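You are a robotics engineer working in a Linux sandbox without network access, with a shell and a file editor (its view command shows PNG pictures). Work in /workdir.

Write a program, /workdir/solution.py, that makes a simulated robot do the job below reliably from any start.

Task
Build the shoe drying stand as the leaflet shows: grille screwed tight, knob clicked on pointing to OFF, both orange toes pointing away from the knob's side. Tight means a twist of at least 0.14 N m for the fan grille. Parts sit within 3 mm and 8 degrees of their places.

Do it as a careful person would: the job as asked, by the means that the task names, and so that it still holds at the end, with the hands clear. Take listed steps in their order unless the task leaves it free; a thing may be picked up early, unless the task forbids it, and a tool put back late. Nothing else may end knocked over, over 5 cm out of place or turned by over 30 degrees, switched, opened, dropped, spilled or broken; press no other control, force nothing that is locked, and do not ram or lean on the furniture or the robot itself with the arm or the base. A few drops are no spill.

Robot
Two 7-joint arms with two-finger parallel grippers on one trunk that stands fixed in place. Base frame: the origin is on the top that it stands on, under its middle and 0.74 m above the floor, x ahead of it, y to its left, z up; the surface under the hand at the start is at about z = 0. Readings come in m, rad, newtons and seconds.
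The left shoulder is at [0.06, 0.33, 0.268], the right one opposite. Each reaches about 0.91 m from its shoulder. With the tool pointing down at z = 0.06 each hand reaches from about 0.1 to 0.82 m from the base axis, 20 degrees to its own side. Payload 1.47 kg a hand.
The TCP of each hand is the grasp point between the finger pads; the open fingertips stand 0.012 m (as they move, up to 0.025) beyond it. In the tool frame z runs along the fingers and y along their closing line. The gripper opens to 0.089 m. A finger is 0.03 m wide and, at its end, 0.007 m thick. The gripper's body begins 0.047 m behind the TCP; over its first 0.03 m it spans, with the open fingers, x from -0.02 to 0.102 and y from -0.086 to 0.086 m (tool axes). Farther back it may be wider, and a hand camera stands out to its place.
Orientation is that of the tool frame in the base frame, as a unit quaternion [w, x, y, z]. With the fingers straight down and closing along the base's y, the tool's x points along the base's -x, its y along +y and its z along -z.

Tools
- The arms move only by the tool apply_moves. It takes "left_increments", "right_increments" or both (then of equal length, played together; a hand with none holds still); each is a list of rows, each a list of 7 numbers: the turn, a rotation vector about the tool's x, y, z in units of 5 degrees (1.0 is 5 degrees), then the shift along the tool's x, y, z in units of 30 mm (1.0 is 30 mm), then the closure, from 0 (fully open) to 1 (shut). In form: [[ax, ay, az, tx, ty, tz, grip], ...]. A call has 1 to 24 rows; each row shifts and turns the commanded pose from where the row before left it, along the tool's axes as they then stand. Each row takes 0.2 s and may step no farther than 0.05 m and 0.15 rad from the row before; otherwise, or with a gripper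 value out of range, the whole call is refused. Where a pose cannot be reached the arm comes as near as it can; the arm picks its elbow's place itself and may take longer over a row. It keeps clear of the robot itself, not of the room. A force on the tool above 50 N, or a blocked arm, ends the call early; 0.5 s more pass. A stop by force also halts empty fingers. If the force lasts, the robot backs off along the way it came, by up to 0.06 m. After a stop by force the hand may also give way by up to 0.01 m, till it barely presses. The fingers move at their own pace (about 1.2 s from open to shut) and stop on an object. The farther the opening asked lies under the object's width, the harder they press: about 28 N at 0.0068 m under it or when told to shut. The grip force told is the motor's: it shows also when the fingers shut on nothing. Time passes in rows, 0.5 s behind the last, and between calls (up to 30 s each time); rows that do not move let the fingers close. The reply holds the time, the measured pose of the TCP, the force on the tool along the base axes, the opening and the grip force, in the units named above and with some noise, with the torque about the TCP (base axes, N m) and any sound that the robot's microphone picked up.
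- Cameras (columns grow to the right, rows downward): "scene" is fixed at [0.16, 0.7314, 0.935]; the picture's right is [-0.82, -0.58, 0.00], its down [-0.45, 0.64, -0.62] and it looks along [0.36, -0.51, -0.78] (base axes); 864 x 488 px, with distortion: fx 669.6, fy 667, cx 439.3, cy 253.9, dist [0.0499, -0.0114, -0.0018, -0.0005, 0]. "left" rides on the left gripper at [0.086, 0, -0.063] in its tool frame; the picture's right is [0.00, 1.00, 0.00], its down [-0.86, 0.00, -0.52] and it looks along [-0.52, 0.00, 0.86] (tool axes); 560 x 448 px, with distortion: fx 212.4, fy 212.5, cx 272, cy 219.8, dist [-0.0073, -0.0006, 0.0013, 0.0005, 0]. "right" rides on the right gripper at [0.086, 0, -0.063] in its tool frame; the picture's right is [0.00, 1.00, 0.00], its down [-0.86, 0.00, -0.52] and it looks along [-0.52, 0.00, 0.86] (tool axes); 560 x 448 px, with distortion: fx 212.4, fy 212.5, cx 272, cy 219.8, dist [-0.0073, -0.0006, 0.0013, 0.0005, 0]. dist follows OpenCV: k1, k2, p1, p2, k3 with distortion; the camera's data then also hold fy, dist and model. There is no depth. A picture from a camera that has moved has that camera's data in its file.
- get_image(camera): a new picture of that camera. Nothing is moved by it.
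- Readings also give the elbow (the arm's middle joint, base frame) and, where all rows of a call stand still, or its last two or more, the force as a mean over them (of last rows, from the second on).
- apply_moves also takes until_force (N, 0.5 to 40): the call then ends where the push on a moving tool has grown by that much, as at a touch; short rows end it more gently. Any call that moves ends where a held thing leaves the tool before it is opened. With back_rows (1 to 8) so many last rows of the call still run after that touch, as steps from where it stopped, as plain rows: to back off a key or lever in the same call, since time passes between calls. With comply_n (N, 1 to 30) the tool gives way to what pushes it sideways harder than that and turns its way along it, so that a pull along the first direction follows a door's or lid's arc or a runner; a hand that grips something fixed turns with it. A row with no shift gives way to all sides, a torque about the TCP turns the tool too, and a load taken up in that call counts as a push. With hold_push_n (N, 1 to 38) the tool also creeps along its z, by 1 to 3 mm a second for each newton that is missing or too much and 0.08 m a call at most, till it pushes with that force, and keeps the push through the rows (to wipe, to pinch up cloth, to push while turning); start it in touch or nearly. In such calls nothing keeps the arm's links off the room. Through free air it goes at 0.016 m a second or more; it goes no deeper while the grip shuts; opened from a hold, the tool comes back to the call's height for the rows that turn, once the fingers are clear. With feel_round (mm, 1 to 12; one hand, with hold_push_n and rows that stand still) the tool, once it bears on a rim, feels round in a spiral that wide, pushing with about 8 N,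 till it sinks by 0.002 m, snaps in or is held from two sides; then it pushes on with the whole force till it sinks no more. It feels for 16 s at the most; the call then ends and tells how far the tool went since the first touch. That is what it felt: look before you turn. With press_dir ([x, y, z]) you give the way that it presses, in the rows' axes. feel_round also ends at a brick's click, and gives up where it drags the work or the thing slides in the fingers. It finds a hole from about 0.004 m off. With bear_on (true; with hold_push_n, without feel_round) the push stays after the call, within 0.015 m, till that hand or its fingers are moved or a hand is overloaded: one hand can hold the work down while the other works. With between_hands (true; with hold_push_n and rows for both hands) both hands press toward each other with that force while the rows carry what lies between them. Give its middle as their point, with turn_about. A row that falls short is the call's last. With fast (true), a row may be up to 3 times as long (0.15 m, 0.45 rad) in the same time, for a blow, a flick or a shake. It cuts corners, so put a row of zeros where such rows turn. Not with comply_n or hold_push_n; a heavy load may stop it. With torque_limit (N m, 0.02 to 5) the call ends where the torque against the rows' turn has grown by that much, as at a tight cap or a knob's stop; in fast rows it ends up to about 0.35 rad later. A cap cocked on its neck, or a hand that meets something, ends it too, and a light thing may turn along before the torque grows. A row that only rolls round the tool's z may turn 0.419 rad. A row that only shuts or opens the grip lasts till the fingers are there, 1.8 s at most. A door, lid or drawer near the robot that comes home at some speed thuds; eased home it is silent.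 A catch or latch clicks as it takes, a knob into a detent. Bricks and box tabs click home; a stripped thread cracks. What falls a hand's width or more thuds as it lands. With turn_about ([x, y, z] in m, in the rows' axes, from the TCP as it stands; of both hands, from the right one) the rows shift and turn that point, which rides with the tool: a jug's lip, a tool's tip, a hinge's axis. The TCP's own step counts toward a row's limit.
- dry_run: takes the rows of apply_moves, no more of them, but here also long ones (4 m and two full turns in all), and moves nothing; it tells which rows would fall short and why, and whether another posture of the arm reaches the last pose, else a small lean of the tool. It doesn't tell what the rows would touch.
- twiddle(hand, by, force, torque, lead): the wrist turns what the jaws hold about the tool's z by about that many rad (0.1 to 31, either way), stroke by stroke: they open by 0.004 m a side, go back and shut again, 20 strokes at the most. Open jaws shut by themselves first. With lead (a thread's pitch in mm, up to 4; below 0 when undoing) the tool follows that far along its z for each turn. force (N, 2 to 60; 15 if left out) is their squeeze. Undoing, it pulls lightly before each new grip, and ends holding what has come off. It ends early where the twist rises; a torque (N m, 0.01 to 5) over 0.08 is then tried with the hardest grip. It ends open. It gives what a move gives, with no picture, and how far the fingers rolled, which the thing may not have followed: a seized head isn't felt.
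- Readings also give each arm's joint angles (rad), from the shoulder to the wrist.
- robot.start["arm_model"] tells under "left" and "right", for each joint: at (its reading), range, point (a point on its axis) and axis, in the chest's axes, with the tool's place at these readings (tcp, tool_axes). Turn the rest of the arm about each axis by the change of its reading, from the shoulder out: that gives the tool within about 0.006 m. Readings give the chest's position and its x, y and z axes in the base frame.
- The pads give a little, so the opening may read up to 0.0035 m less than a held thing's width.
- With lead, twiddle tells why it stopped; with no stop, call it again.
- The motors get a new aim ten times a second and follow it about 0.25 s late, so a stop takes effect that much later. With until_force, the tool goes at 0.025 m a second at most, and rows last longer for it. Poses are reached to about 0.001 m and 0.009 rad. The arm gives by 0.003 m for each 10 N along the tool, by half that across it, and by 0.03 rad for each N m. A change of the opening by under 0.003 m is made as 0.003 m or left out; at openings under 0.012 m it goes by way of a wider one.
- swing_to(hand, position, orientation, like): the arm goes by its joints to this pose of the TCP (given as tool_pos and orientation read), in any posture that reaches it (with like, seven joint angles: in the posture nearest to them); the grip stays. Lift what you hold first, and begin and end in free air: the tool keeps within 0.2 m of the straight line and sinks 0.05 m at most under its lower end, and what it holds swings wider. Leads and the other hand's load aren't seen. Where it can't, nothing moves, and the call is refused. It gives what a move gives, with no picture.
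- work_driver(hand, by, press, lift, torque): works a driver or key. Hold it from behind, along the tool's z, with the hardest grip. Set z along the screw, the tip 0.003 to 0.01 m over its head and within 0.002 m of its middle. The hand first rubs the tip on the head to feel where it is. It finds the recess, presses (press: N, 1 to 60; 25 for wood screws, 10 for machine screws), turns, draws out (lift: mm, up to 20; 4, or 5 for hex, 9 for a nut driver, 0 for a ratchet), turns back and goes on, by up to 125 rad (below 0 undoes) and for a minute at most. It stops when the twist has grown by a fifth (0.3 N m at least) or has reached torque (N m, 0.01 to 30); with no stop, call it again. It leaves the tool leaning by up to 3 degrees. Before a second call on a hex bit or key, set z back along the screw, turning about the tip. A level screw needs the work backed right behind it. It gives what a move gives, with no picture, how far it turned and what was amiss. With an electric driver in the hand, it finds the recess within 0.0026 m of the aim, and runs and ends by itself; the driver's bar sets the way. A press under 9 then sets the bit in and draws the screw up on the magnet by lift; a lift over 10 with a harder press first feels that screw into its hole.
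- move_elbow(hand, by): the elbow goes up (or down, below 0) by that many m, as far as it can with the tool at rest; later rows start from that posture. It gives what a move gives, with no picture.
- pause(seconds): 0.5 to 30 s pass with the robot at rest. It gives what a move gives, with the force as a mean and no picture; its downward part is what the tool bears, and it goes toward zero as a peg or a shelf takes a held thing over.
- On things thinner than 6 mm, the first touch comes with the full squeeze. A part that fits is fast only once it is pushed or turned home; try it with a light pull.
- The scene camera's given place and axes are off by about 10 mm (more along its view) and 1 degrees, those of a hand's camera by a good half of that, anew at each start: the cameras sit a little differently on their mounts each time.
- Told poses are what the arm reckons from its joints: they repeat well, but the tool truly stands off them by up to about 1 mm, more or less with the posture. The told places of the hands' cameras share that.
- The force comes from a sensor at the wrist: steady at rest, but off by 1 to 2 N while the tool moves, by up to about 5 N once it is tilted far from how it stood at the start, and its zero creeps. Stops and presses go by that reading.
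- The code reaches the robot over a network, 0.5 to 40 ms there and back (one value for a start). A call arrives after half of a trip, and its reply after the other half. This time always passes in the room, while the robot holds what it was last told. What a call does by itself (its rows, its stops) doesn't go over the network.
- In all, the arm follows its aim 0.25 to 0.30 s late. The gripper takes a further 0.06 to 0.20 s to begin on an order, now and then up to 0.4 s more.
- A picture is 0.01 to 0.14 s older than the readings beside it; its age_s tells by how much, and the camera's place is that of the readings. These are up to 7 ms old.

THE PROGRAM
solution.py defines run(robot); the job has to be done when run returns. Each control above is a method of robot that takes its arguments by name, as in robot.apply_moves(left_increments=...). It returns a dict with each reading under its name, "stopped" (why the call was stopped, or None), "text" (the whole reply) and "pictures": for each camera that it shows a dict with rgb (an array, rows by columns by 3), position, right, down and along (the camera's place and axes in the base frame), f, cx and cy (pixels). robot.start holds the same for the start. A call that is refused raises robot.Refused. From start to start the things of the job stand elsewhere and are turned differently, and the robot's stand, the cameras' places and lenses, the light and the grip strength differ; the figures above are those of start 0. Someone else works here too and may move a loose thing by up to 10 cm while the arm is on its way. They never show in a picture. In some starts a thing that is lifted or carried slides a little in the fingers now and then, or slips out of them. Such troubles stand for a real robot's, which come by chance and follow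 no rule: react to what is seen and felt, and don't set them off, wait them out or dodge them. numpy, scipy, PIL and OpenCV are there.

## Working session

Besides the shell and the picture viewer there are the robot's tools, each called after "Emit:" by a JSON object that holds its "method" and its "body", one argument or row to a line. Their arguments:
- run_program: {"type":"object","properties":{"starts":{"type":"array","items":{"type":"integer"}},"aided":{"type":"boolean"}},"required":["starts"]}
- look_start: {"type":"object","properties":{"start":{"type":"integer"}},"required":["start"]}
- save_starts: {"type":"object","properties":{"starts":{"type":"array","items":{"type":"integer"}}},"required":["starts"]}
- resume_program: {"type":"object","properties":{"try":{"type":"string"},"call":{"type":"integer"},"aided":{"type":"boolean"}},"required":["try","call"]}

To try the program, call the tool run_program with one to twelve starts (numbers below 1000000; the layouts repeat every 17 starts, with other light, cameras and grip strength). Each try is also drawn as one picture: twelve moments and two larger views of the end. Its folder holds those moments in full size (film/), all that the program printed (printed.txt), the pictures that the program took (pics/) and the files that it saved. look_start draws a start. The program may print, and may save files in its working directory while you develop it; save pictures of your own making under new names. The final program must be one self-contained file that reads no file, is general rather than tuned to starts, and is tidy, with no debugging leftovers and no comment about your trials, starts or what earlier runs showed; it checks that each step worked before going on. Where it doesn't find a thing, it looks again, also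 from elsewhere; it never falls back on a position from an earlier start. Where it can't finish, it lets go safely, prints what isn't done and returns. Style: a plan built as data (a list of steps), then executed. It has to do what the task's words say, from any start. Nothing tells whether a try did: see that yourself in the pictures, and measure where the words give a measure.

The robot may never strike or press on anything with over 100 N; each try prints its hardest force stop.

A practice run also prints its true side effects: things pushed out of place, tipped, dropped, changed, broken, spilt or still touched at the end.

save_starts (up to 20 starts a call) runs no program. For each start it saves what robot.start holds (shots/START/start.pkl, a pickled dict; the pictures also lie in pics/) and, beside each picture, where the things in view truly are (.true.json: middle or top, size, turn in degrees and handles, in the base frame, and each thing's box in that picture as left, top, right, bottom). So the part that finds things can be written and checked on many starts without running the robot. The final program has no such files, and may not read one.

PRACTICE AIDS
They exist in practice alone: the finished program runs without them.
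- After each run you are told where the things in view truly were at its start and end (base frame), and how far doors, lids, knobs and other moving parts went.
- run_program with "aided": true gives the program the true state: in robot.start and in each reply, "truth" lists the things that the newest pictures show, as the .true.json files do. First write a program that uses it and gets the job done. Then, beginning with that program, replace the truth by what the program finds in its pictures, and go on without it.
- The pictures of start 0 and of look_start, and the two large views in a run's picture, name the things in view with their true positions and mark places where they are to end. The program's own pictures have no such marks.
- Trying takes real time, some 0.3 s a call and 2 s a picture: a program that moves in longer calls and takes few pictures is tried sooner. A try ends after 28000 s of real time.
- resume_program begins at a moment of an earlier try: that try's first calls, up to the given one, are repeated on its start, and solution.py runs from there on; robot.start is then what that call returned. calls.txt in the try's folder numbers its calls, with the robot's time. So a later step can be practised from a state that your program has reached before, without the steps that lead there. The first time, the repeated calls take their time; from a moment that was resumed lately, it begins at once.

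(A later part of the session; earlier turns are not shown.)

View /tmp/a.png

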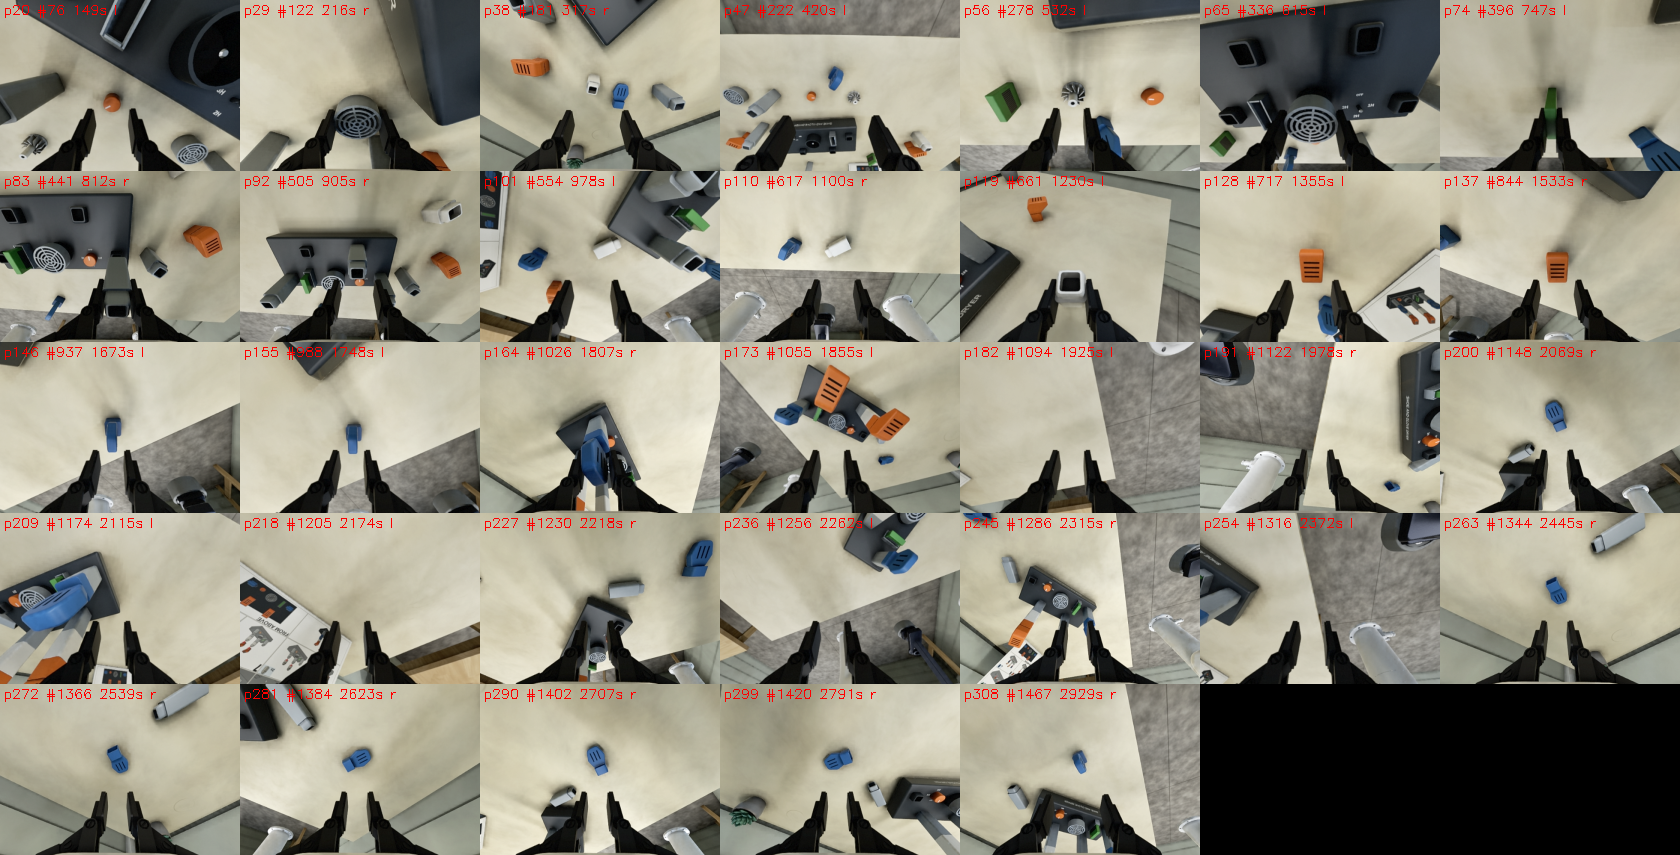

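```bash
cd /workdir; cmp solution.py dev/final_039.py && echo same; ls runs | tail -25; wc -l src/*.py; sed -n 1015,1062p runs/041_start67/calls.txt | cut -c1-200
```

```text
same
036_start40
037_start40
038_start127
038_start128
038_start129
038_start130
038_start131
038_start40
039_start52
039_start53
039_start54
039_start55
039_start56
039_start57
040_start58
040_start59
040_start60
040_start61
040_start62
040_start63
041_start64
041_start65
041_start66
041_start67
041_start68
   214 src/a_geometry.py
   207 src/b_kit.py
   191 src/c_arm.py
   371 src/d_sight.py
   104 src/e_room.py
   131 src/e_rummage.py
   326 src/f_plan.py
   266 src/g_watch.py
   470 src/h_build.py
  2280 total
1015 1787.8 s apply_moves
1016 1790.4 s apply_moves
1017 1790.4 s get_image
1018 1793.6 s apply_moves
1019 1793.6 s get_image
1020 1796.8 s apply_moves
1021 1796.8 s get_image
1022 1800.0 s apply_moves
1023 1800.0 s get_image
1024 1805.6 s apply_moves
1025 1807.3 s apply_moves
1026 1807.3 s get_image
1027 1810.5 s apply_moves
1028 1811.2 s apply_moves
1029 1811.2 s get_image
1030 1812.8 s apply_moves
1031 1813.7 s apply_moves
1032 1813.7 s get_image
1033 1817.7 s apply_moves
1034 1820.8 s apply_moves
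1035 1821.8 s apply_moves
1036 1821.8 s get_image
1037 1826.3 s apply_moves
1038 1830.5 s apply_moves
1039 1831.2 s apply_moves
1040 1834.6 s apply_moves
1041 1835.4 s swing_to
1042 1840.6 s apply_moves
1043 1841.3 s apply_moves
1044 1841.3 s get_image
1045 1843.9 s apply_moves
1046 1843.9 s get_image
1047 1846.9 s apply_moves
1048 1846.9 s get_image
1049 1848.9 s apply_moves
1050 1848.9 s get_image
1051 1852.0 s apply_moves
1052 1852.1 s get_image
1053 1854.0 s apply_moves
1054 1854.8 s apply_moves
1055 1854.8 s get_image
1056 1858.8 s apply_moves
1057 1862.5 s apply_moves
1058 1862.6 s get_image
1059 1863.5 s apply_moves
1060 1865.3 s apply_moves
1061 1868.3 s swing_to
1062 1871.6 s apply_moves
```

```bash
cd /workdir; cat runs/041_start67/printed.txt | head -80; cat src/g_watch.py
```

```text
Trouble at 'have the base within reach': the base is not where it was
Trouble at 'lay out the parts that are hard to get at': the right arm stopped in row 3 (right hand): the held thing left the tool
Trouble at 'put the short ducts on the rear long ducts': the left arm stopped in row 6 (left hand): the held thing left the tool
Trouble at 'put the short ducts on the rear long ducts': the right arm stopped in row 3 (right hand): the held thing left the tool
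Trouble at 'put the short ducts on the rear long ducts': the left arm fell short
Trouble at 'put the nozzles on the short ducts, toes away from the knob's side': the nozzle does not go in
Trouble at 'put the nozzles on the short ducts, toes away from the knob's side': the nozzle does not go in
Trouble at 'check the stand': a part is no longer in its seat
Trouble at 'find the base and all parts': the base is not to be seen
Trouble at 'put the paddles on the front long ducts': there is no way to take the paddle
Trouble at 'put the paddles on the front long ducts': there is no way to take the paddle
Trouble at 'put the paddles on the front long ducts': there is no way to take the paddle
Trouble at 'put the paddles on the front long ducts': there is no way to take the paddle
Trouble at 'put the paddles on the front long ducts': there is no way to take the paddle
Trouble at 'put the paddles on the front long ducts': there is no way to take the paddle
Trouble at 'put the paddles on the front long ducts': there is no way to take the paddle
Trouble at 'put the paddles on the front long ducts': the paddle does not sit rightly
Not done: put the paddles on the front long ducts; check the stand; take the hands away


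# ---------------------------------------------------------------- keeping track of things

LEEWAY = 0.008          # by how much a thing seen from aside may seem to have moved
IN_SEAT = np.array([0.001, 0.001, 0.01, 0, 0, 0.4])
SURVEY = [(0.40, -25, 0.34, -150), (0.40, -15, 0.34, -90), (0.38, -15, 0.34, -10), (0.40, -35, 0.34, 60),
          (0.44, -35, 0.34, 145), (0.56, -35, 0.33, 100), (0.56, -30, 0.33, -140)]     # for the left arm
PARKED, AHEAD, AT_REST = (0.3, 65, 0.36), (0.46, -10, 0.38), (0.3, 5, 0.4)


class Watcher:
    """Moves the arms about, takes pictures and keeps the scene up to date."""

    def __init__(self, robot):
        readings = dict(robot.start)
        self.arms = [Arm(robot, hand, readings) for hand in HANDS]
        self.cameras = {arm: Camera() for arm in self.arms}
        self.scene = Scene(self.arms)
        self.troubles = Trouble, robot.Refused
        self.hold = None        # how a thing is held just now
        self.suspect = None     # a place that has to be looked at before the work goes on
        self.vouched = set()    # things that one picture missed, but that were then found unmoved

    def way(self, arm, start, goal, hold):
        cloud = hold.cloud if hold else arm.cloud(arm.opening)
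        legs = route(arm, start, goal, cloud, Relief(self.scene.obstacles(hold and hold.thing)))
        if legs is None:
            raise Trouble(f"no free way for the {arm.hand} arm")
        return legs

    def steer(self, arm, goal, may_unwind=True):
        """Go to a polar pose. If the shoulder comes to its end on the way, go back, unwind and set out anew."""
        for leg in self.way(arm, arm.here, goal, self.hold if self.hold and self.hold.arm is arm else None):
            start = arm.here
            try:
                arm.follow(leg)
            except Trouble as trouble:
                if not (may_unwind and abs(arm.joints[0]) > 3 and "fell short" in str(trouble)):
                    raise
                arm.follow(arm.leg(arm.here, start))
                self.unwind(arm)
                return self.steer(arm, goal, may_unwind=False)

    @staticmethod
    def station(arm, radius, azimuth, height):
        return np.array([radius, arm.side * azimuth, height, 0, 0, np.clip(arm.here[ROLL], -120, 120)])

    def unwind(self, arm):
        """Go up high, and there swing into the plain posture."""
        with contextlib.suppress(*self.troubles):
            self.steer(arm, arm.within_reach(arm.here, AHEAD[HEIGHT] - arm.here[HEIGHT]), may_unwind=False)
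            if arm.joints[5] > 0.2:
                self.steer(arm, self.station(arm, *AHEAD), may_unwind=False)
        tallest = max(part.top for part in self.scene.parts if not (self.hold and self.hold.thing is part))
        with contextlib.suppress(*self.troubles):
            if arm.here[HEIGHT] > tallest + (0.125 if self.hold else 0.07):
                arm.swing(self.station(arm, *AHEAD))

    def park(self, arm):
        if gap(arm.pose, arm.poses(self.station(arm, *PARKED)))[0] > 0.02:
            if arm.wound_up:
                self.unwind(arm)
            self.steer(arm, self.station(arm, *PARKED))

    def make_room_for(self, arm):
        """Park the other arm, and give this one a posture from which it can go anywhere."""
        for other in self.arms:
            if other is not arm:
                self.park(other)
        if arm.wound_up or arm.drawn_back:
            self.unwind(arm)

    def look(self, arm):
        return View(arm.command("get_image", camera=arm.hand)["pictures"][arm.hand], arm, self.cameras[arm])

    def look_from(self, arm, stations):
        """A picture from each station, or from as near to it as the arm gets."""
        self.make_room_for(arm)
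        views = []
        for station in stations:
            with contextlib.suppress(Trouble):
                self.steer(arm, station)
            views.append(self.look(arm))
        return views

    def look_at(self, place, height=0.2):
        """Pictures of a place from all round."""
        arm = min(self.arms, key=lambda arm: upright_at(arm, place)[RADIUS])
        rolls = np.array([-135, -45, 45, 135]) * (1 if arm.here[ROLL] < 0 else -1)
        stations = upright_at(arm, place * [1, 1, 0] + [0, 0, height]) + np.outer(rolls, np.eye(6)[ROLL])
        stations[:, [RADIUS, AZIMUTH]] = stations[:, [RADIUS, AZIMUTH]].clip([0.28, -80], [1, 80])
        relief = Relief(self.scene.obstacles())
        for _ in range(7):
            cramped = relief.margins_kept(arm, stations, arm.cloud(arm.opening)) < len(MARGINS)
            stations = arm.within_reach(stations, 0.025 * cramped)
        return self.look_from(arm, stations)

    def survey(self):
        """Pictures of the whole table with both cameras."""
        views = []
        for arm in self.arms:
            new = self.look_from(arm, [np.array([radius, arm.side * azimuth, height, 0, 0, arm.side * roll])
                                       for radius, azimuth, height, roll in SURVEY])
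            self.cameras[arm].table_colour = np.median([view.rgb[:220:4, ::4] for view in new], axis=(0, 1, 2))
            views += new
        return views

    def refit(self, thing, start, views, others, close):
        """The pose fitted from a start, and the share of the edges borne out, or None if too few of them show.
        The base's long sides fit even when it is shifted, so from close by its deck's fittings are judged too."""
        pieces = self.scene.assembly() if thing is self.scene.base else [thing]
        body = [Thing(piece.kind, start @ inverse(thing.pose) @ piece.pose) for piece in pieces]
        fit(body, views, body + others, (8, 6, 4, 3, 2) if views else (), pivot=shift(*body[0].middle))
        results = []
        for above, allowance in [(-np.inf, 0), ((DECK + 4) * MM, 0.1)][:2 if thing is self.scene.base and close else 1]:
            shares, counts = np.transpose([support(piece, views, body + others, above) for piece in body])
            if counts.sum() > 10 + 40 * len(views):
                results.append(shares @ counts / counts.sum() + allowance)
        return body[0].pose, min(results, default=None)

    def review(self, things, views, leeway=0.0):
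        """Fit the things anew where the pictures show them well, but ignore shifts within the leeway.
        Those that are not there count as lost."""
        scene, close = self.scene, len(views) == 1
        for thing in things:
            others = scene.known(thing, *scene.seated.values()) if thing is scene.base else scene.known(thing)
            shown = best_views(thing, views, others, 5)
            pose, share = self.refit(thing, thing.pose, shown, others, close)
            if share is None:
                continue
            if share < 0.5:
                trial, (offsets, blurs) = Thing(thing.kind, thing.pose), shifts_to_try(thing, shown, 0.1)
                slide(trial, shown, blurs, others, offsets)
                other_pose, other_share = self.refit(thing, trial.pose, shown, others, close)
                if (other_share or 0) > share + 0.15:
                    pose, share = other_pose, other_share
            moved = gap(thing.pose, pose)[0]
            if share < (0.42 if thing.lost else 0.27) or (close and moved > 0.012):
                thing.lost = thing.lost or thing not in self.vouched
            elif moved >= leeway or thing.lost:
                scene.move(thing, pose)

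    def review_near(self, place, view, aim=None):
        """Make sure that all round a place still stands as it is known; the thing aimed at is located anew."""
        near = [part for part in self.scene.loose
                if apart(part.middle, place) < 0.16 and not (self.hold and self.hold.thing is part)]
        if beside(self.scene.base.pose, place) < 0.12:
            near.insert(0, self.scene.base)
        for thing in near:
            self.review([thing], [view], leeway=0 if thing is aim else LEEWAY)
        self.insist_on(near)

    def insist_on(self, things):
        for thing in things:
            if thing.lost:
                self.suspect = thing.middle
                raise Trouble(f"the {thing.kind.name} is not where it was")

    def find_base(self, views, calibrate):
        seed = Volume(views, [], WORK_AREA, 0.008).likely_poses(BASE, 1)[0][1]
        trial = settle(Thing(BASE, seed), views, [])[0]
        fit([trial], views, [], (12, 10, 8, 6, 4), calibrate=calibrate)
        trial = settle(trial, views, [])[0]
        fit([trial], views, [], (6, 4, 3, 2.5), calibrate=calibrate)
        if support(trial, views, [])[0] > 0.35:
            self.scene.move(self.scene.base, trial.pose)

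    def find_standing(self, kinds, views):
        for kind in kinds:
            lost = [thing for thing in self.scene.lost if thing.kind is kind]
            for thing, found in zip(lost, search(kind, len(lost), views, self.scene.known()) if lost else []):
                self.scene.move(thing, found.pose)

    def find_seated(self, views):
        """Note the parts that have ended up in a seat after all."""
        scene = self.scene
        for seat, part in itertools.product(SEATS, scene.parts):
            free = seat not in scene.seated and part not in scene.seated.values() and seat.kind is part.kind
            near = part.upright and apart(part.pose[:3, 3], seat.pose(scene.base)[:3, 3]) < 0.01
            if free and near and (seat.on is None or seat.on in scene.seated):
                before = part.pose, part.lost
                if self.gauge(part, seat, views) < (seat.proud + 3) * MM:
                    scene.seated[seat] = part
                else:
                    part.pose, part.lost = before

    def get_bearings(self):
        """Find everything for the first time, and learn from it how the cameras sit on the hands."""
        scene, views = self.scene, self.survey()
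        self.find_base(views, calibrate=True)
        if scene.base.lost:
            raise Trouble("the base is not to be seen")
        for _ in range(2):
            self.find_standing([LEAFLET, *PARTS], views)
            fit(scene.known(scene.leaflet), views, scene.known(), (3, 2.5, 2), calibrate=True)
        scene.map_table(views)

    def update_base(self, views):
        self.review([self.scene.base], views, LEEWAY)
        if self.scene.base.lost:
            self.find_base(views, calibrate=False)
        self.find_standing([LEAFLET], views)
        return not self.scene.base.lost

    def update(self, place):
        """Bring the scene round a place up to date from close pictures; tell which parts have turned up."""
        scene, views, found = self.scene, self.look_at(place), []
        if self.update_base(views):
            self.review([part for part in scene.loose if apart(part.middle, place) < 0.25], views, LEEWAY)
            self.find_seated(views)
            for part in scene.parts:
                pose = Rummage(part.kind, views, scene).find(part) if part.lost else None
                if pose is not None:
                    scene.move(part, pose)
                    found.append(part)
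                    self.find_seated(views)
        return found

    def examine(self, place):
        """Look round a place; what turns up far to the side of it is looked at again from close by."""
        for part in self.update(place):
            if part in self.scene.loose and apart(part.middle, place) > 0.15:
                part.lost = True
                self.update(part.middle)

    def likely_places(self):
        """Where to look for what is lost: where a survey shows something unaccounted for, then all over."""
        views = self.survey()
        if self.update_base(views):
            for part in self.scene.parts:
                places = Rummage(part.kind, views, self.scene).patches() if part.lost else []
                yield from (place for place in places if part.lost)
        yield from block((0.2, 0.45, 0.7), (0.4, 0.13, -0.13, -0.4), [0])

    def take_stock(self):
        """Know where everything is, looking first where the last trouble arose."""
        scene = self.scene
        if scene.table is None:
            self.get_bearings()
        doubted = {thing: thing.pose for thing in scene.lost}
        if self.suspect is not None:
            for part in scene.loose:
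                part.lost = np.linalg.norm(part.middle - self.suspect) < 0.01
            self.examine(self.suspect)
            self.suspect = None
        places = self.likely_places()
        while scene.lost:
            place = next(places, None)
            if place is None:
                raise Trouble(f"the {scene.lost[0].kind.name} is not to be seen")
            self.examine(place)
        self.vouched |= {thing for thing, pose in doubted.items() if gap(pose, thing.pose)[0] < 0.004}

    def gauge(self, part, seat, views):
        """Find how a part sits in its seat; tell by how much it stands too high, or inf if it is not rightly in."""
        home, others = seat.pose(self.scene.base), self.scene.known(part)
        lowest = home @ turn("z", heading(inverse(home) @ part.pose))
        trials = [Thing(part.kind, shift(z=height * MM) @ lowest) for height in np.linspace(0, seat.entry, 4)]
        for trial in trials:
            fit([trial], views, others, (6, 5, 4, 3, 3, 2), doubt=IN_SEAT)
        shares = [support(trial, views, others)[0] for trial in trials]
        part.pose, part.lost = trials[np.argmax(shares)].pose, max(shares) < 0.3
        error = inverse(home) @ part.pose
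        askew = not part.kind.round and abs(wrap(heading(error), part.kind.period)) > 20
        return np.inf if part.lost or askew or np.hypot(*error[:2, 3]) > 0.004 else error[2, 3]
```

```bash
cd /workdir; cat src/h_build.py
```

```text
# ---------------------------------------------------------------- the work

IN_FINGERS = np.array([0.0005, 0.0005, 0.01, 0, 0.3, 0])
ASIDE = [(0, 0), (-1.5, 0), (1.5, 0), (0, 1.5), (0, -1.5), (-3, 0), (3, 0)]      # mm, across the tool
TIGHT = 0.22            # N m, with a margin over what the task asks


class Builder(Watcher):
    """The steps of the job. Each does only what is still missing, so that it can be run again after trouble."""

    def __init__(self, robot):
        super().__init__(robot)
        self.planner = Planner(self.arms, self.scene)

    def rehearse(self, hold, move):
        """Make sure by a dry run that the arm gets to the hold, and on to the end of the move."""
        arm, legs, start = hold.arm, [], hold.arm.here
        for stage, load in [(hold, None), (move, hold)][:2 if move else 1]:
            with self.planner.trying(arm, stage.tool):
                legs += [*self.way(arm, start, stage.hover, load), arm.polar(stage.tool)[None]]
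                if not arm.could_follow(legs):
                    raise Trouble(f"the {arm.hand} arm would be in the robot's own way")
            start = arm.within_reach(arm.polar(stage.tool), 0.02)

    def approach(self, hold, move=None):
        """Look at a thing from just above, and go down to it."""
        arm, thing, planned = hold.arm, hold.thing, hold.thing.pose
        self.make_room_for(arm)
        self.rehearse(hold, move)
        with self.planner.trying(arm, hold.tool):
            self.suspect = thing.middle
            self.steer(arm, hold.hover)
            arm.set_opening(hold.opening)
            self.review_near(hold.tool[:3, 3], self.look(arm),
                             aim=self.scene.base if thing in self.scene.seated.values() else thing)
            if thing.upright and not thing.kind.period:
                tool = shift(*(thing.pose - planned)[:3, 3]) @ hold.tool
            else:
                tool = thing.pose @ inverse(planned) @ hold.tool
            if gap(tool, hold.tool)[0] > LEEWAY:
                raise Trouble(f"the {thing.kind.name} has moved")
            arm.lower(tool)

    def take(self, hold, move=None):
        """Grip a thing and see how it sits between the fingers."""
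        arm, thing = hold.arm, hold.thing
        self.approach(hold, move)
        with self.planner.trying(arm, hold.tool):
            arm.set_opening(0)
            if hold.slipped or arm.opening > hold.opening - 0.01:
                arm.set_opening(hold.opening)
                raise Trouble(f"the fingers did not shut rightly on the {thing.kind.name}")
        self.hold = hold
        if arm.opening > hold.width + 0.004:        # held by its corners, it has not turned
            hold.grip = inverse(arm.pose) @ thing.pose
        elif thing.upright and thing is not self.scene.base:
            squared = inverse(thing.pose) @ arm.pose @ hold.grip
            thing.pose = thing.pose @ shift(*squared[:2, 3]) @ turn("z", 0 if thing.kind.round else heading(squared))
            expected = thing.pose
            fit([thing], [self.look(arm)], self.scene.known(thing), (5, 3, 2),
                doubt=np.array([0.002, 0.002, 0, 0, 0, 0.1 * (thing.kind is KNOB)]))
            seen, thing.pose = thing.pose, blend(expected, thing.pose, 0.5)
            hold.grip, hold.bias = inverse(arm.pose) @ thing.pose, inverse(thing.pose) @ seen

    def regauge(self, view):
        """See whether the held part has slid in the fingers."""
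        hold, arm, part = self.hold, self.hold.arm, self.hold.thing
        unslid = Thing(part.kind, arm.pose @ hold.grip @ hold.bias)

        def likeness(thing):
            distance, angle = gap(thing.pose, unslid.pose)
            return support(thing, [view], [])[0] + 0.4 * view.colour_step(thing) - 4 * distance - 0.004 * angle

        trials = [Thing(part.kind, shift(z=-depth) @ unslid.pose) for depth in np.arange(0, 0.031, 0.003)]
        for trial in trials:
            fit([trial], [view], [], (8, 6, 4, 3, 3, 2), pivot=arm.pose @ shift(z=0.014),
                doubt=IN_FINGERS + [0, 0, 0, 0, 0, 0.4 * (part.kind is KNOB)])
        slid = max(trials, key=likeness)
        before, after = (view.project(apply(thing.pose, part.kind.shape.points))[0] for thing in (unslid, slid))
        if np.linalg.norm(after - before, axis=1).mean() > 1.5 and likeness(slid) > likeness(unslid) + 0.1:
            grip = inverse(arm.pose) @ slid.pose @ inverse(hold.bias)
            hold.grip = shift(y=(hold.grip - grip)[1, 3]) @ grip        # the pads leave it no play across them
        part.pose = arm.pose @ hold.grip

    def lift(self):
        """Lift the held part a little; one that turns out to be fast is let go."""
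        try:
            self.hold.arm.rise(0.02, until_force=9)
        except Trouble as trouble:
            if "force" in str(trouble):
                self.let_go(self.hold.opening)
            raise

    def carry(self, move):
        """Bring the held part over its goal, and look at both."""
        hold, arm = self.hold, self.hold.arm
        self.lift()
        self.steer(arm, move.hover)
        if hold.slipped:
            raise Trouble(f"the {hold.thing.kind.name} slipped out")
        view = self.look(arm)
        self.regauge(view)
        with self.planner.trying(arm, move.tool):
            self.review_near(move.goal[:3, 3], view, aim=move.seat and self.scene.base)
        return view

    def let_go(self, opening):
        arm, part = self.hold.arm, self.hold.thing
        part.pose = arm.pose @ self.hold.grip
        arm.set_opening(opening)
        self.hold, self.suspect, self.vouched = None, part.middle, set()
        arm.rise(part.top - apply(arm.pose, arm.cloud(opening))[:, 2].min() + HOVER)

    def set_down(self, move):
        """Stand the held part on the table."""
        arm, part = self.hold.arm, self.hold.thing
        turned_over = (self.hold.tool @ self.hold.grip)[2, 2] < 0.98
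        self.carry(move)
        if not arm.go(shift(z=0.008) @ move.tool, 0.01, until_force=6)["stopped"]:
            arm.go(shift(z=-0.004) @ move.tool, 0.002, until_force=3)
        self.let_go(self.hold.opening)
        part.pose = shift(*(part.pose - move.goal)[:2, 3]) @ move.goal
        self.suspect = part.middle
        if turned_over:
            self.take_stock()
        else:
            self.review_near(part.middle, self.look(arm), aim=part)
        self.suspect = None

    def nudge(self, move):
        """Draw a part along under the shut fingertips, and see where it has got to."""
        arm, part = move.hold.arm, move.hold.thing
        offset = (move.goal - part.pose)[:3, 3]
        self.approach(move.hold)
        arm.go(shift(z=part.middle[2] - part.top - 0.008) @ arm.pose, 0.003, until_force=4)
        arm.go(shift(*offset) @ arm.pose, 0.004, until_force=15, hold_push_n=4,
               press_dir=(DOWN @ arm.pose[:3, :3]).tolist())
        part.pose = shift(*(arm.pose - move.hold.tool)[:2, 3]) @ part.pose
        self.suspect = part.middle
        arm.rise(2 * HOVER)
        arm.set_opening(0.05)
        self.take_stock()

    def restage(self, part, keep_clear=()):
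        """Bring a part to a better place. If it can't be taken, draw it out, or else move a neighbour."""
        room = Thing(ROOM_TO_WORK, shift(*part.middle[:2]))
        distances = {other: apart(other.middle, part.middle) for other in self.scene.loose}
        for candidate in sorted((other for other in distances if distances[other] < 0.18), key=distances.get):
            move = self.planner.restaging(candidate, keep_clear if candidate is part else [*keep_clear, room])
            if move:
                self.take(move.hold, move)
                return self.set_down(move)
            move = self.planner.nudging(part) if candidate is part and (part.top < 0.03 or not part.upright) else None
            if move:
                return self.nudge(move)
        self.suspect = part.middle
        self.planner.shunned.clear()
        raise Trouble(f"there is no way to take the {part.kind.name}")

    @staticmethod
    def start_thread(arm):
        """Turn the held part clockwise under a light push, so that its thread takes."""
        arm.play([[0, 0, 2, 0, 0, 0, 1]] * 8, hold_push_n=6, comply_n=3, torque_limit=TIGHT)
        arm.stand(5, hold_push_n=2, comply_n=2)

    def sink(self, arm, tool, seat):
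        """Lower the held part into its seat and push it down; tell whether it went in."""
        def height():
            return (arm.pose - tool)[2, 3] / MM

        def on_rim():
            return height() > seat.entry - 3

        for above in (12, 4):
            arm.lower(shift(z=(seat.entry + above) * MM) @ tool)
        arm.go(shift(z=(seat.proud - 1) * MM) @ tool, 0.002, until_force=6)
        if seat is GRILLE_SEAT and height() < seat.entry + 4:
            self.start_thread(arm)
            return True
        if seat is not GRILLE_SEAT:
            if on_rim():
                arm.push(12, 8)
            if on_rim() and not seat.on:
                arm.stand(3, hold_push_n=14, feel_round=4)
            for force in (14, 21):
                if not on_rim() and (force == 14 or height() > seat.proud + 1.5):
                    arm.push(force, 7 + round(max(height(), 0) / 1.5))
        if height() < max(seat.proud + 4, seat.entry - 6):
            return True
        arm.rise((seat.entry + 15 - height()) * MM)
        return False

    def insert(self, move):
        """Bring the held part to its seat and put it in, trying a little aside if it meets the rim."""
        arm, part, seat, scene = self.hold.arm, self.hold.thing, move.seat, self.scene
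        view = self.carry(move)
        move.goal = seat.pose(scene.base) @ turn("z", move.angle)
        if seat.on:
            below = scene.seated[seat.on]
            below.pose = seat.on.pose(scene.base)
            fit([below], [view], scene.known(below), (4, 3, 2), doubt=np.array([0.001, 0.001, 0, 0, 0, 0]))
            move.goal[:2, 3] = below.pose[:2, 3]
        for each in self.arms:
            each.sounds = ""
        with self.planner.trying(arm, move.tool):
            if not any(self.sink(arm, move.tool @ shift(x * MM, y * MM), seat) for x, y in ASIDE):
                raise Trouble(f"the {seat.name} does not go in")
        felt = (arm.pose - move.tool)[2, 3] / MM
        self.let_go(self.hold.width + (0.006 if seat is FAN_SEAT else 0.012))
        view = self.look(arm)
        self.review([scene.base], [view])
        seen = self.gauge(part, seat, [view]) / MM
        height = np.clip(felt, seen - 3, seen)      # a picture from above tells heights only roughly
        if seat.proud + 2.5 < height < seat.entry - 4:
            height = self.press(part, seat) / MM
        if height > seat.proud + 5:
            raise Trouble(f"the {seat.name} does not sit rightly")
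        scene.seated[seat], self.suspect = part, None

    def press(self, part, seat):
        """Press a part down with the shut fingertips, ever harder; tell by how much it then stands too high."""
        holds = self.planner.pressings(part, part.pose[:3, 3], leans=[0])
        if not holds:
            raise Trouble(f"there is no way to press on the {part.kind.name}")
        arm = holds[0].arm
        self.approach(holds[0])
        arm.go(shift(z=-0.012) @ arm.pose, 0.002, until_force=4)
        for force in (22, 30, 38):
            if "snap" not in arm.sounds:
                arm.stand(14, hold_push_n=force, comply_n=4)
        if seat is KNOB_SEAT and "snap" not in arm.sounds:
            arm.go(shift(z=-0.002) @ arm.pose)      # the arm's give makes a few newtons more of this
        arm.go(shift(z=2 * HOVER) @ arm.pose)
        arm.set_opening(0.05)
        return self.gauge(part, seat, [self.look(arm)])

    @contextlib.contextmanager
    def gripping(self, part):
        """Hold a part that stays in its seat."""
        holds = self.planner.holds(part, Relief(self.scene.obstacles(part)), plain=True)
        if not holds:
            raise Trouble(f"there is no way to get at the {part.kind.name}")
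        hold = holds[0]
        self.take(hold)
        try:
            yield hold.arm
        finally:
            self.hold = None
            hold.arm.set_opening(hold.opening)
        hold.arm.rise(0.04)

    def confirm(self, seat, height):
        """A seated part that was gauged has to be mounted anew if it is no longer in."""
        self.suspect = None
        if height > (seat.proud + 5) * MM:
            self.suspect = self.scene.seated[seat].middle
            self.scene.unseat(seat)
            raise Trouble(f"the {seat.name} does not sit rightly")

    # The steps

    def free_hands(self):
        """After trouble, set down what is still held."""
        if self.hold is None:
            return
        hold, arm, thing = self.hold, self.hold.arm, self.hold.thing
        if thing is self.scene.base or hold.slipped:
            arm.set_opening(hold.opening)
            self.hold, thing.lost, self.suspect = None, True, arm.pose[:3, 3]
            return
        thing.pose = arm.pose @ hold.grip
        hold.tool = arm.pose
        obstacles = self.scene.obstacles(thing)
        spots = self.planner.spots(thing, obstacles)
        for rest in thing.kind.rests:
            for _, pose in fit_for([hold], rest):
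                for move in self.planner.puttings(hold, pose, spots, Relief(obstacles)):
                    return self.set_down(move)
        raise Trouble(f"there is no place for the {thing.kind.name}")

    def draw_base_near(self):
        base = self.scene.base
        for _ in range(20):
            if GRILLE_SEAT in self.scene.seated or self.planner.seats_in_reach(np.zeros((1, 3)))[0] > 0.008:
                return
            offset, in_lane = self.planner.lane()
            if in_lane:
                self.restage(in_lane[0], [Thing(BASE, shift(*offset * share) @ base.pose) for share in (0.5, 1)])
                continue
            length = np.linalg.norm(offset)
            move = self.planner.dragging(offset * min(length + 0.008, 0.1) / length)
            if move is None:
                raise Trouble("there is no way to draw the base near")
            self.drag(move)
        raise Trouble("the base is not within reach")

    def drag(self, move):
        arm, base = move.hold.arm, self.scene.base
        offset = (move.goal - base.pose)[:3, 3]
        self.take(move.hold)
        arm.go(shift(*offset) @ arm.pose, 0.006, until_force=35)
        self.scene.move(base, shift(*((arm.pose @ move.hold.grip) - base.pose)[:2, 3]) @ base.pose)
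        arm.set_opening(FULL_OPENING)
        self.hold = None
        arm.rise(0.1)
        view = self.look(arm)
        self.scene.move(base, settle(base, [view], self.scene.known(base))[0].pose)
        self.review_near(base.middle, view, aim=base)
        self.suspect = None

    def lay_out(self):
        """Fetch the parts that will be hard to get at once the stand has grown."""
        scene = self.scene
        for part in [] if scene.seated else scene.loose:
            seats = [seat for seat in SEATS if seat.kind is part.kind]
            built = [Thing(seat.kind, seat.pose(scene.base)) for seat in SEATS[:SEATS.index(seats[-1])]]
            move = self.planner.mounting(part, seats[-1:], scene.obstacles(*scene.loose) + built) or (
                self.planner.mounting(part, seats[:-1], scene.obstacles(*scene.loose) + [
                    thing for thing in built if thing.kind is not part.kind]))
            if move is None or move.hold.cost > 1.5:
                self.restage(part)

    def mount(self, *seats):
        for count in itertools.count():
            waiting = [seat for seat in seats if seat not in self.scene.seated]
            if not waiting:
                return
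            if count > 6 * len(seats):
                raise Trouble(f"the {waiting[0].name} can't be brought to its seat")
            parts = [part for part in self.scene.loose if part.kind is waiting[0].kind]
            moves = [self.planner.mounting(part, waiting, self.scene.obstacles(part)) for part in parts]
            if any(moves):
                move = min(filter(None, moves), key=lambda move: move.cost)
                self.take(move.hold, move)
                self.insert(move)
            else:
                self.restage(parts[0])

    def screw_tight(self, seat):
        if seat in self.scene.fastened:
            return
        part = self.scene.seated[seat]
        with self.gripping(part) as arm:
            self.start_thread(arm)
            replies = (arm.command("twiddle", hand=arm.hand, by=15, force=20, torque=TIGHT, lead=3) for _ in range(2))
            tight = any("torque" in (reply["stopped"] or "") for reply in replies)
        height = self.gauge(part, seat, [self.look(arm)])
        self.confirm(seat, height)
        if not tight or height > 0.003:
            raise Trouble(f"the {seat.name} is not screwed down")
        self.scene.fastened.add(seat)

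    def point_to_off(self, seat):
        part = self.scene.seated[seat]

        def error():
            return heading(inverse(seat.pose(self.scene.base)) @ part.pose)

        for _ in range(4):
            if abs(error()) < 3.5:
                return
            with self.gripping(part) as arm:
                arm.go(part.pose @ turn("z", -error()) @ inverse(part.pose) @ arm.pose, torque_limit=0.3)
                part.pose = part.pose @ turn("z", -error())
            self.confirm(seat, self.gauge(part, seat, [self.look(arm)]))
        raise Trouble(f"the {seat.name} does not point to OFF")

    def click_home(self, seat):
        def clicked():
            return seat in self.scene.fastened or any("snap" in arm.sounds for arm in self.arms)

        if not clicked():
            self.confirm(seat, self.press(self.scene.seated[seat], seat))
        if not clicked():
            raise Trouble(f"the {seat.name} has not clicked home")
        self.scene.fastened.add(seat)

    def see_straight(self, seat):
        """A thin part can wedge askew in its slot, which shows only from the side."""
        if seat not in self.scene.fastened:
            part = self.scene.seated[seat]
            self.confirm(seat, self.gauge(part, seat, self.look_at(part.middle)))
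            self.scene.fastened.add(seat)

    def inspect(self):
        """Look at the stand from all round to see that what is only plugged in is still there.
        Each stack is judged by its top, since that hides how high the parts under it stand."""
        scene = self.scene
        views = self.look_at(scene.base.middle, height=0.3)
        self.review([scene.base], views)
        self.insist_on([scene.base])
        for seat in reversed(SEATS[SEATS.index(FILTER_SEAT):]):
            part, covered = scene.seated[seat], any(other.on is seat for other in scene.seated)
            if not covered and self.gauge(part, seat, views) > seat.entry / 2 * MM:
                self.suspect = part.middle
                scene.unseat(seat)
        if len(scene.seated) < len(SEATS):
            raise Trouble("a part is no longer in its seat")

    def stand_clear(self):
        for arm in self.arms:
            self.park(arm)
        for arm in self.arms:
            with contextlib.suppress(*self.troubles):
                self.steer(arm, self.station(arm, *AT_REST))

    def withdraw(self):
        """Give up: set down what is held, if need be right below, and take the hands away."""
            self.free_hands()
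        with contextlib.suppress(*self.troubles):
            if self.hold:
                arm = self.hold.arm
                arm.go(shift(z=-arm.pose[2, 3]) @ arm.pose, until_force=3)
                self.let_go(self.hold.opening)
        for arm in self.arms:
            with contextlib.suppress(*self.troubles):
                self.park(arm)


@dataclass
class Step:
    aim: str
    action: callable
    seats: list = ()


PLAN = [
    Step("have both hands free", Builder.free_hands),
    Step("find the base and all parts", Builder.take_stock),
    Step("have the base within reach", Builder.draw_base_near),
    Step("lay out the parts that are hard to get at", Builder.lay_out),
    Step("put the fan wheel on its pin", Builder.mount, [FAN_SEAT]),
    Step("set the grille on the housing", Builder.mount, [GRILLE_SEAT]),
    Step("screw the grille tight", Builder.screw_tight, [GRILLE_SEAT]),
    Step("set the knob on its shaft", Builder.mount, [KNOB_SEAT]),
    Step("point the knob to OFF", Builder.point_to_off, [KNOB_SEAT]),
    Step("click the knob on", Builder.click_home, [KNOB_SEAT]),
    Step("see that the knob still points to OFF", Builder.point_to_off, [KNOB_SEAT]),
    Step("put the filter in its slot", Builder.mount, [FILTER_SEAT]),
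    Step("see that the filter sits straight", Builder.see_straight, [FILTER_SEAT]),
    Step("put the long ducts on the base", Builder.mount, REAR_SEATS + FRONT_SEATS),
    Step("put the short ducts on the rear long ducts", Builder.mount, SHORT_SEATS),
    Step("put the nozzles on the short ducts, toes away from the knob's side", Builder.mount, NOZZLE_SEATS),
    Step("put the paddles on the front long ducts", Builder.mount, PADDLE_SEATS),
    Step("check the stand", Builder.inspect),
    Step("take the hands away", Builder.stand_clear),
]
TRIES_PER_STEP = 8


def run(robot):
    builder, setbacks, number = Builder(robot), collections.Counter(), 0
    while number < len(PLAN):
        step = PLAN[number]
        try:
            step.action(builder, *step.seats)
            number += 1
        except Exception as trouble:        # a failed check, a refused call or a fit that broke down
            print(f"Trouble at '{step.aim}': {trouble}")
            progress = number, len(builder.scene.seated)
            setbacks[progress] += 1
            if setbacks[progress] >= TRIES_PER_STEP:
                builder.withdraw()
                print("Not done:", "; ".join(step.aim for step in PLAN[number:]))
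                return
            number = 0
    print("The stand is built.")
```

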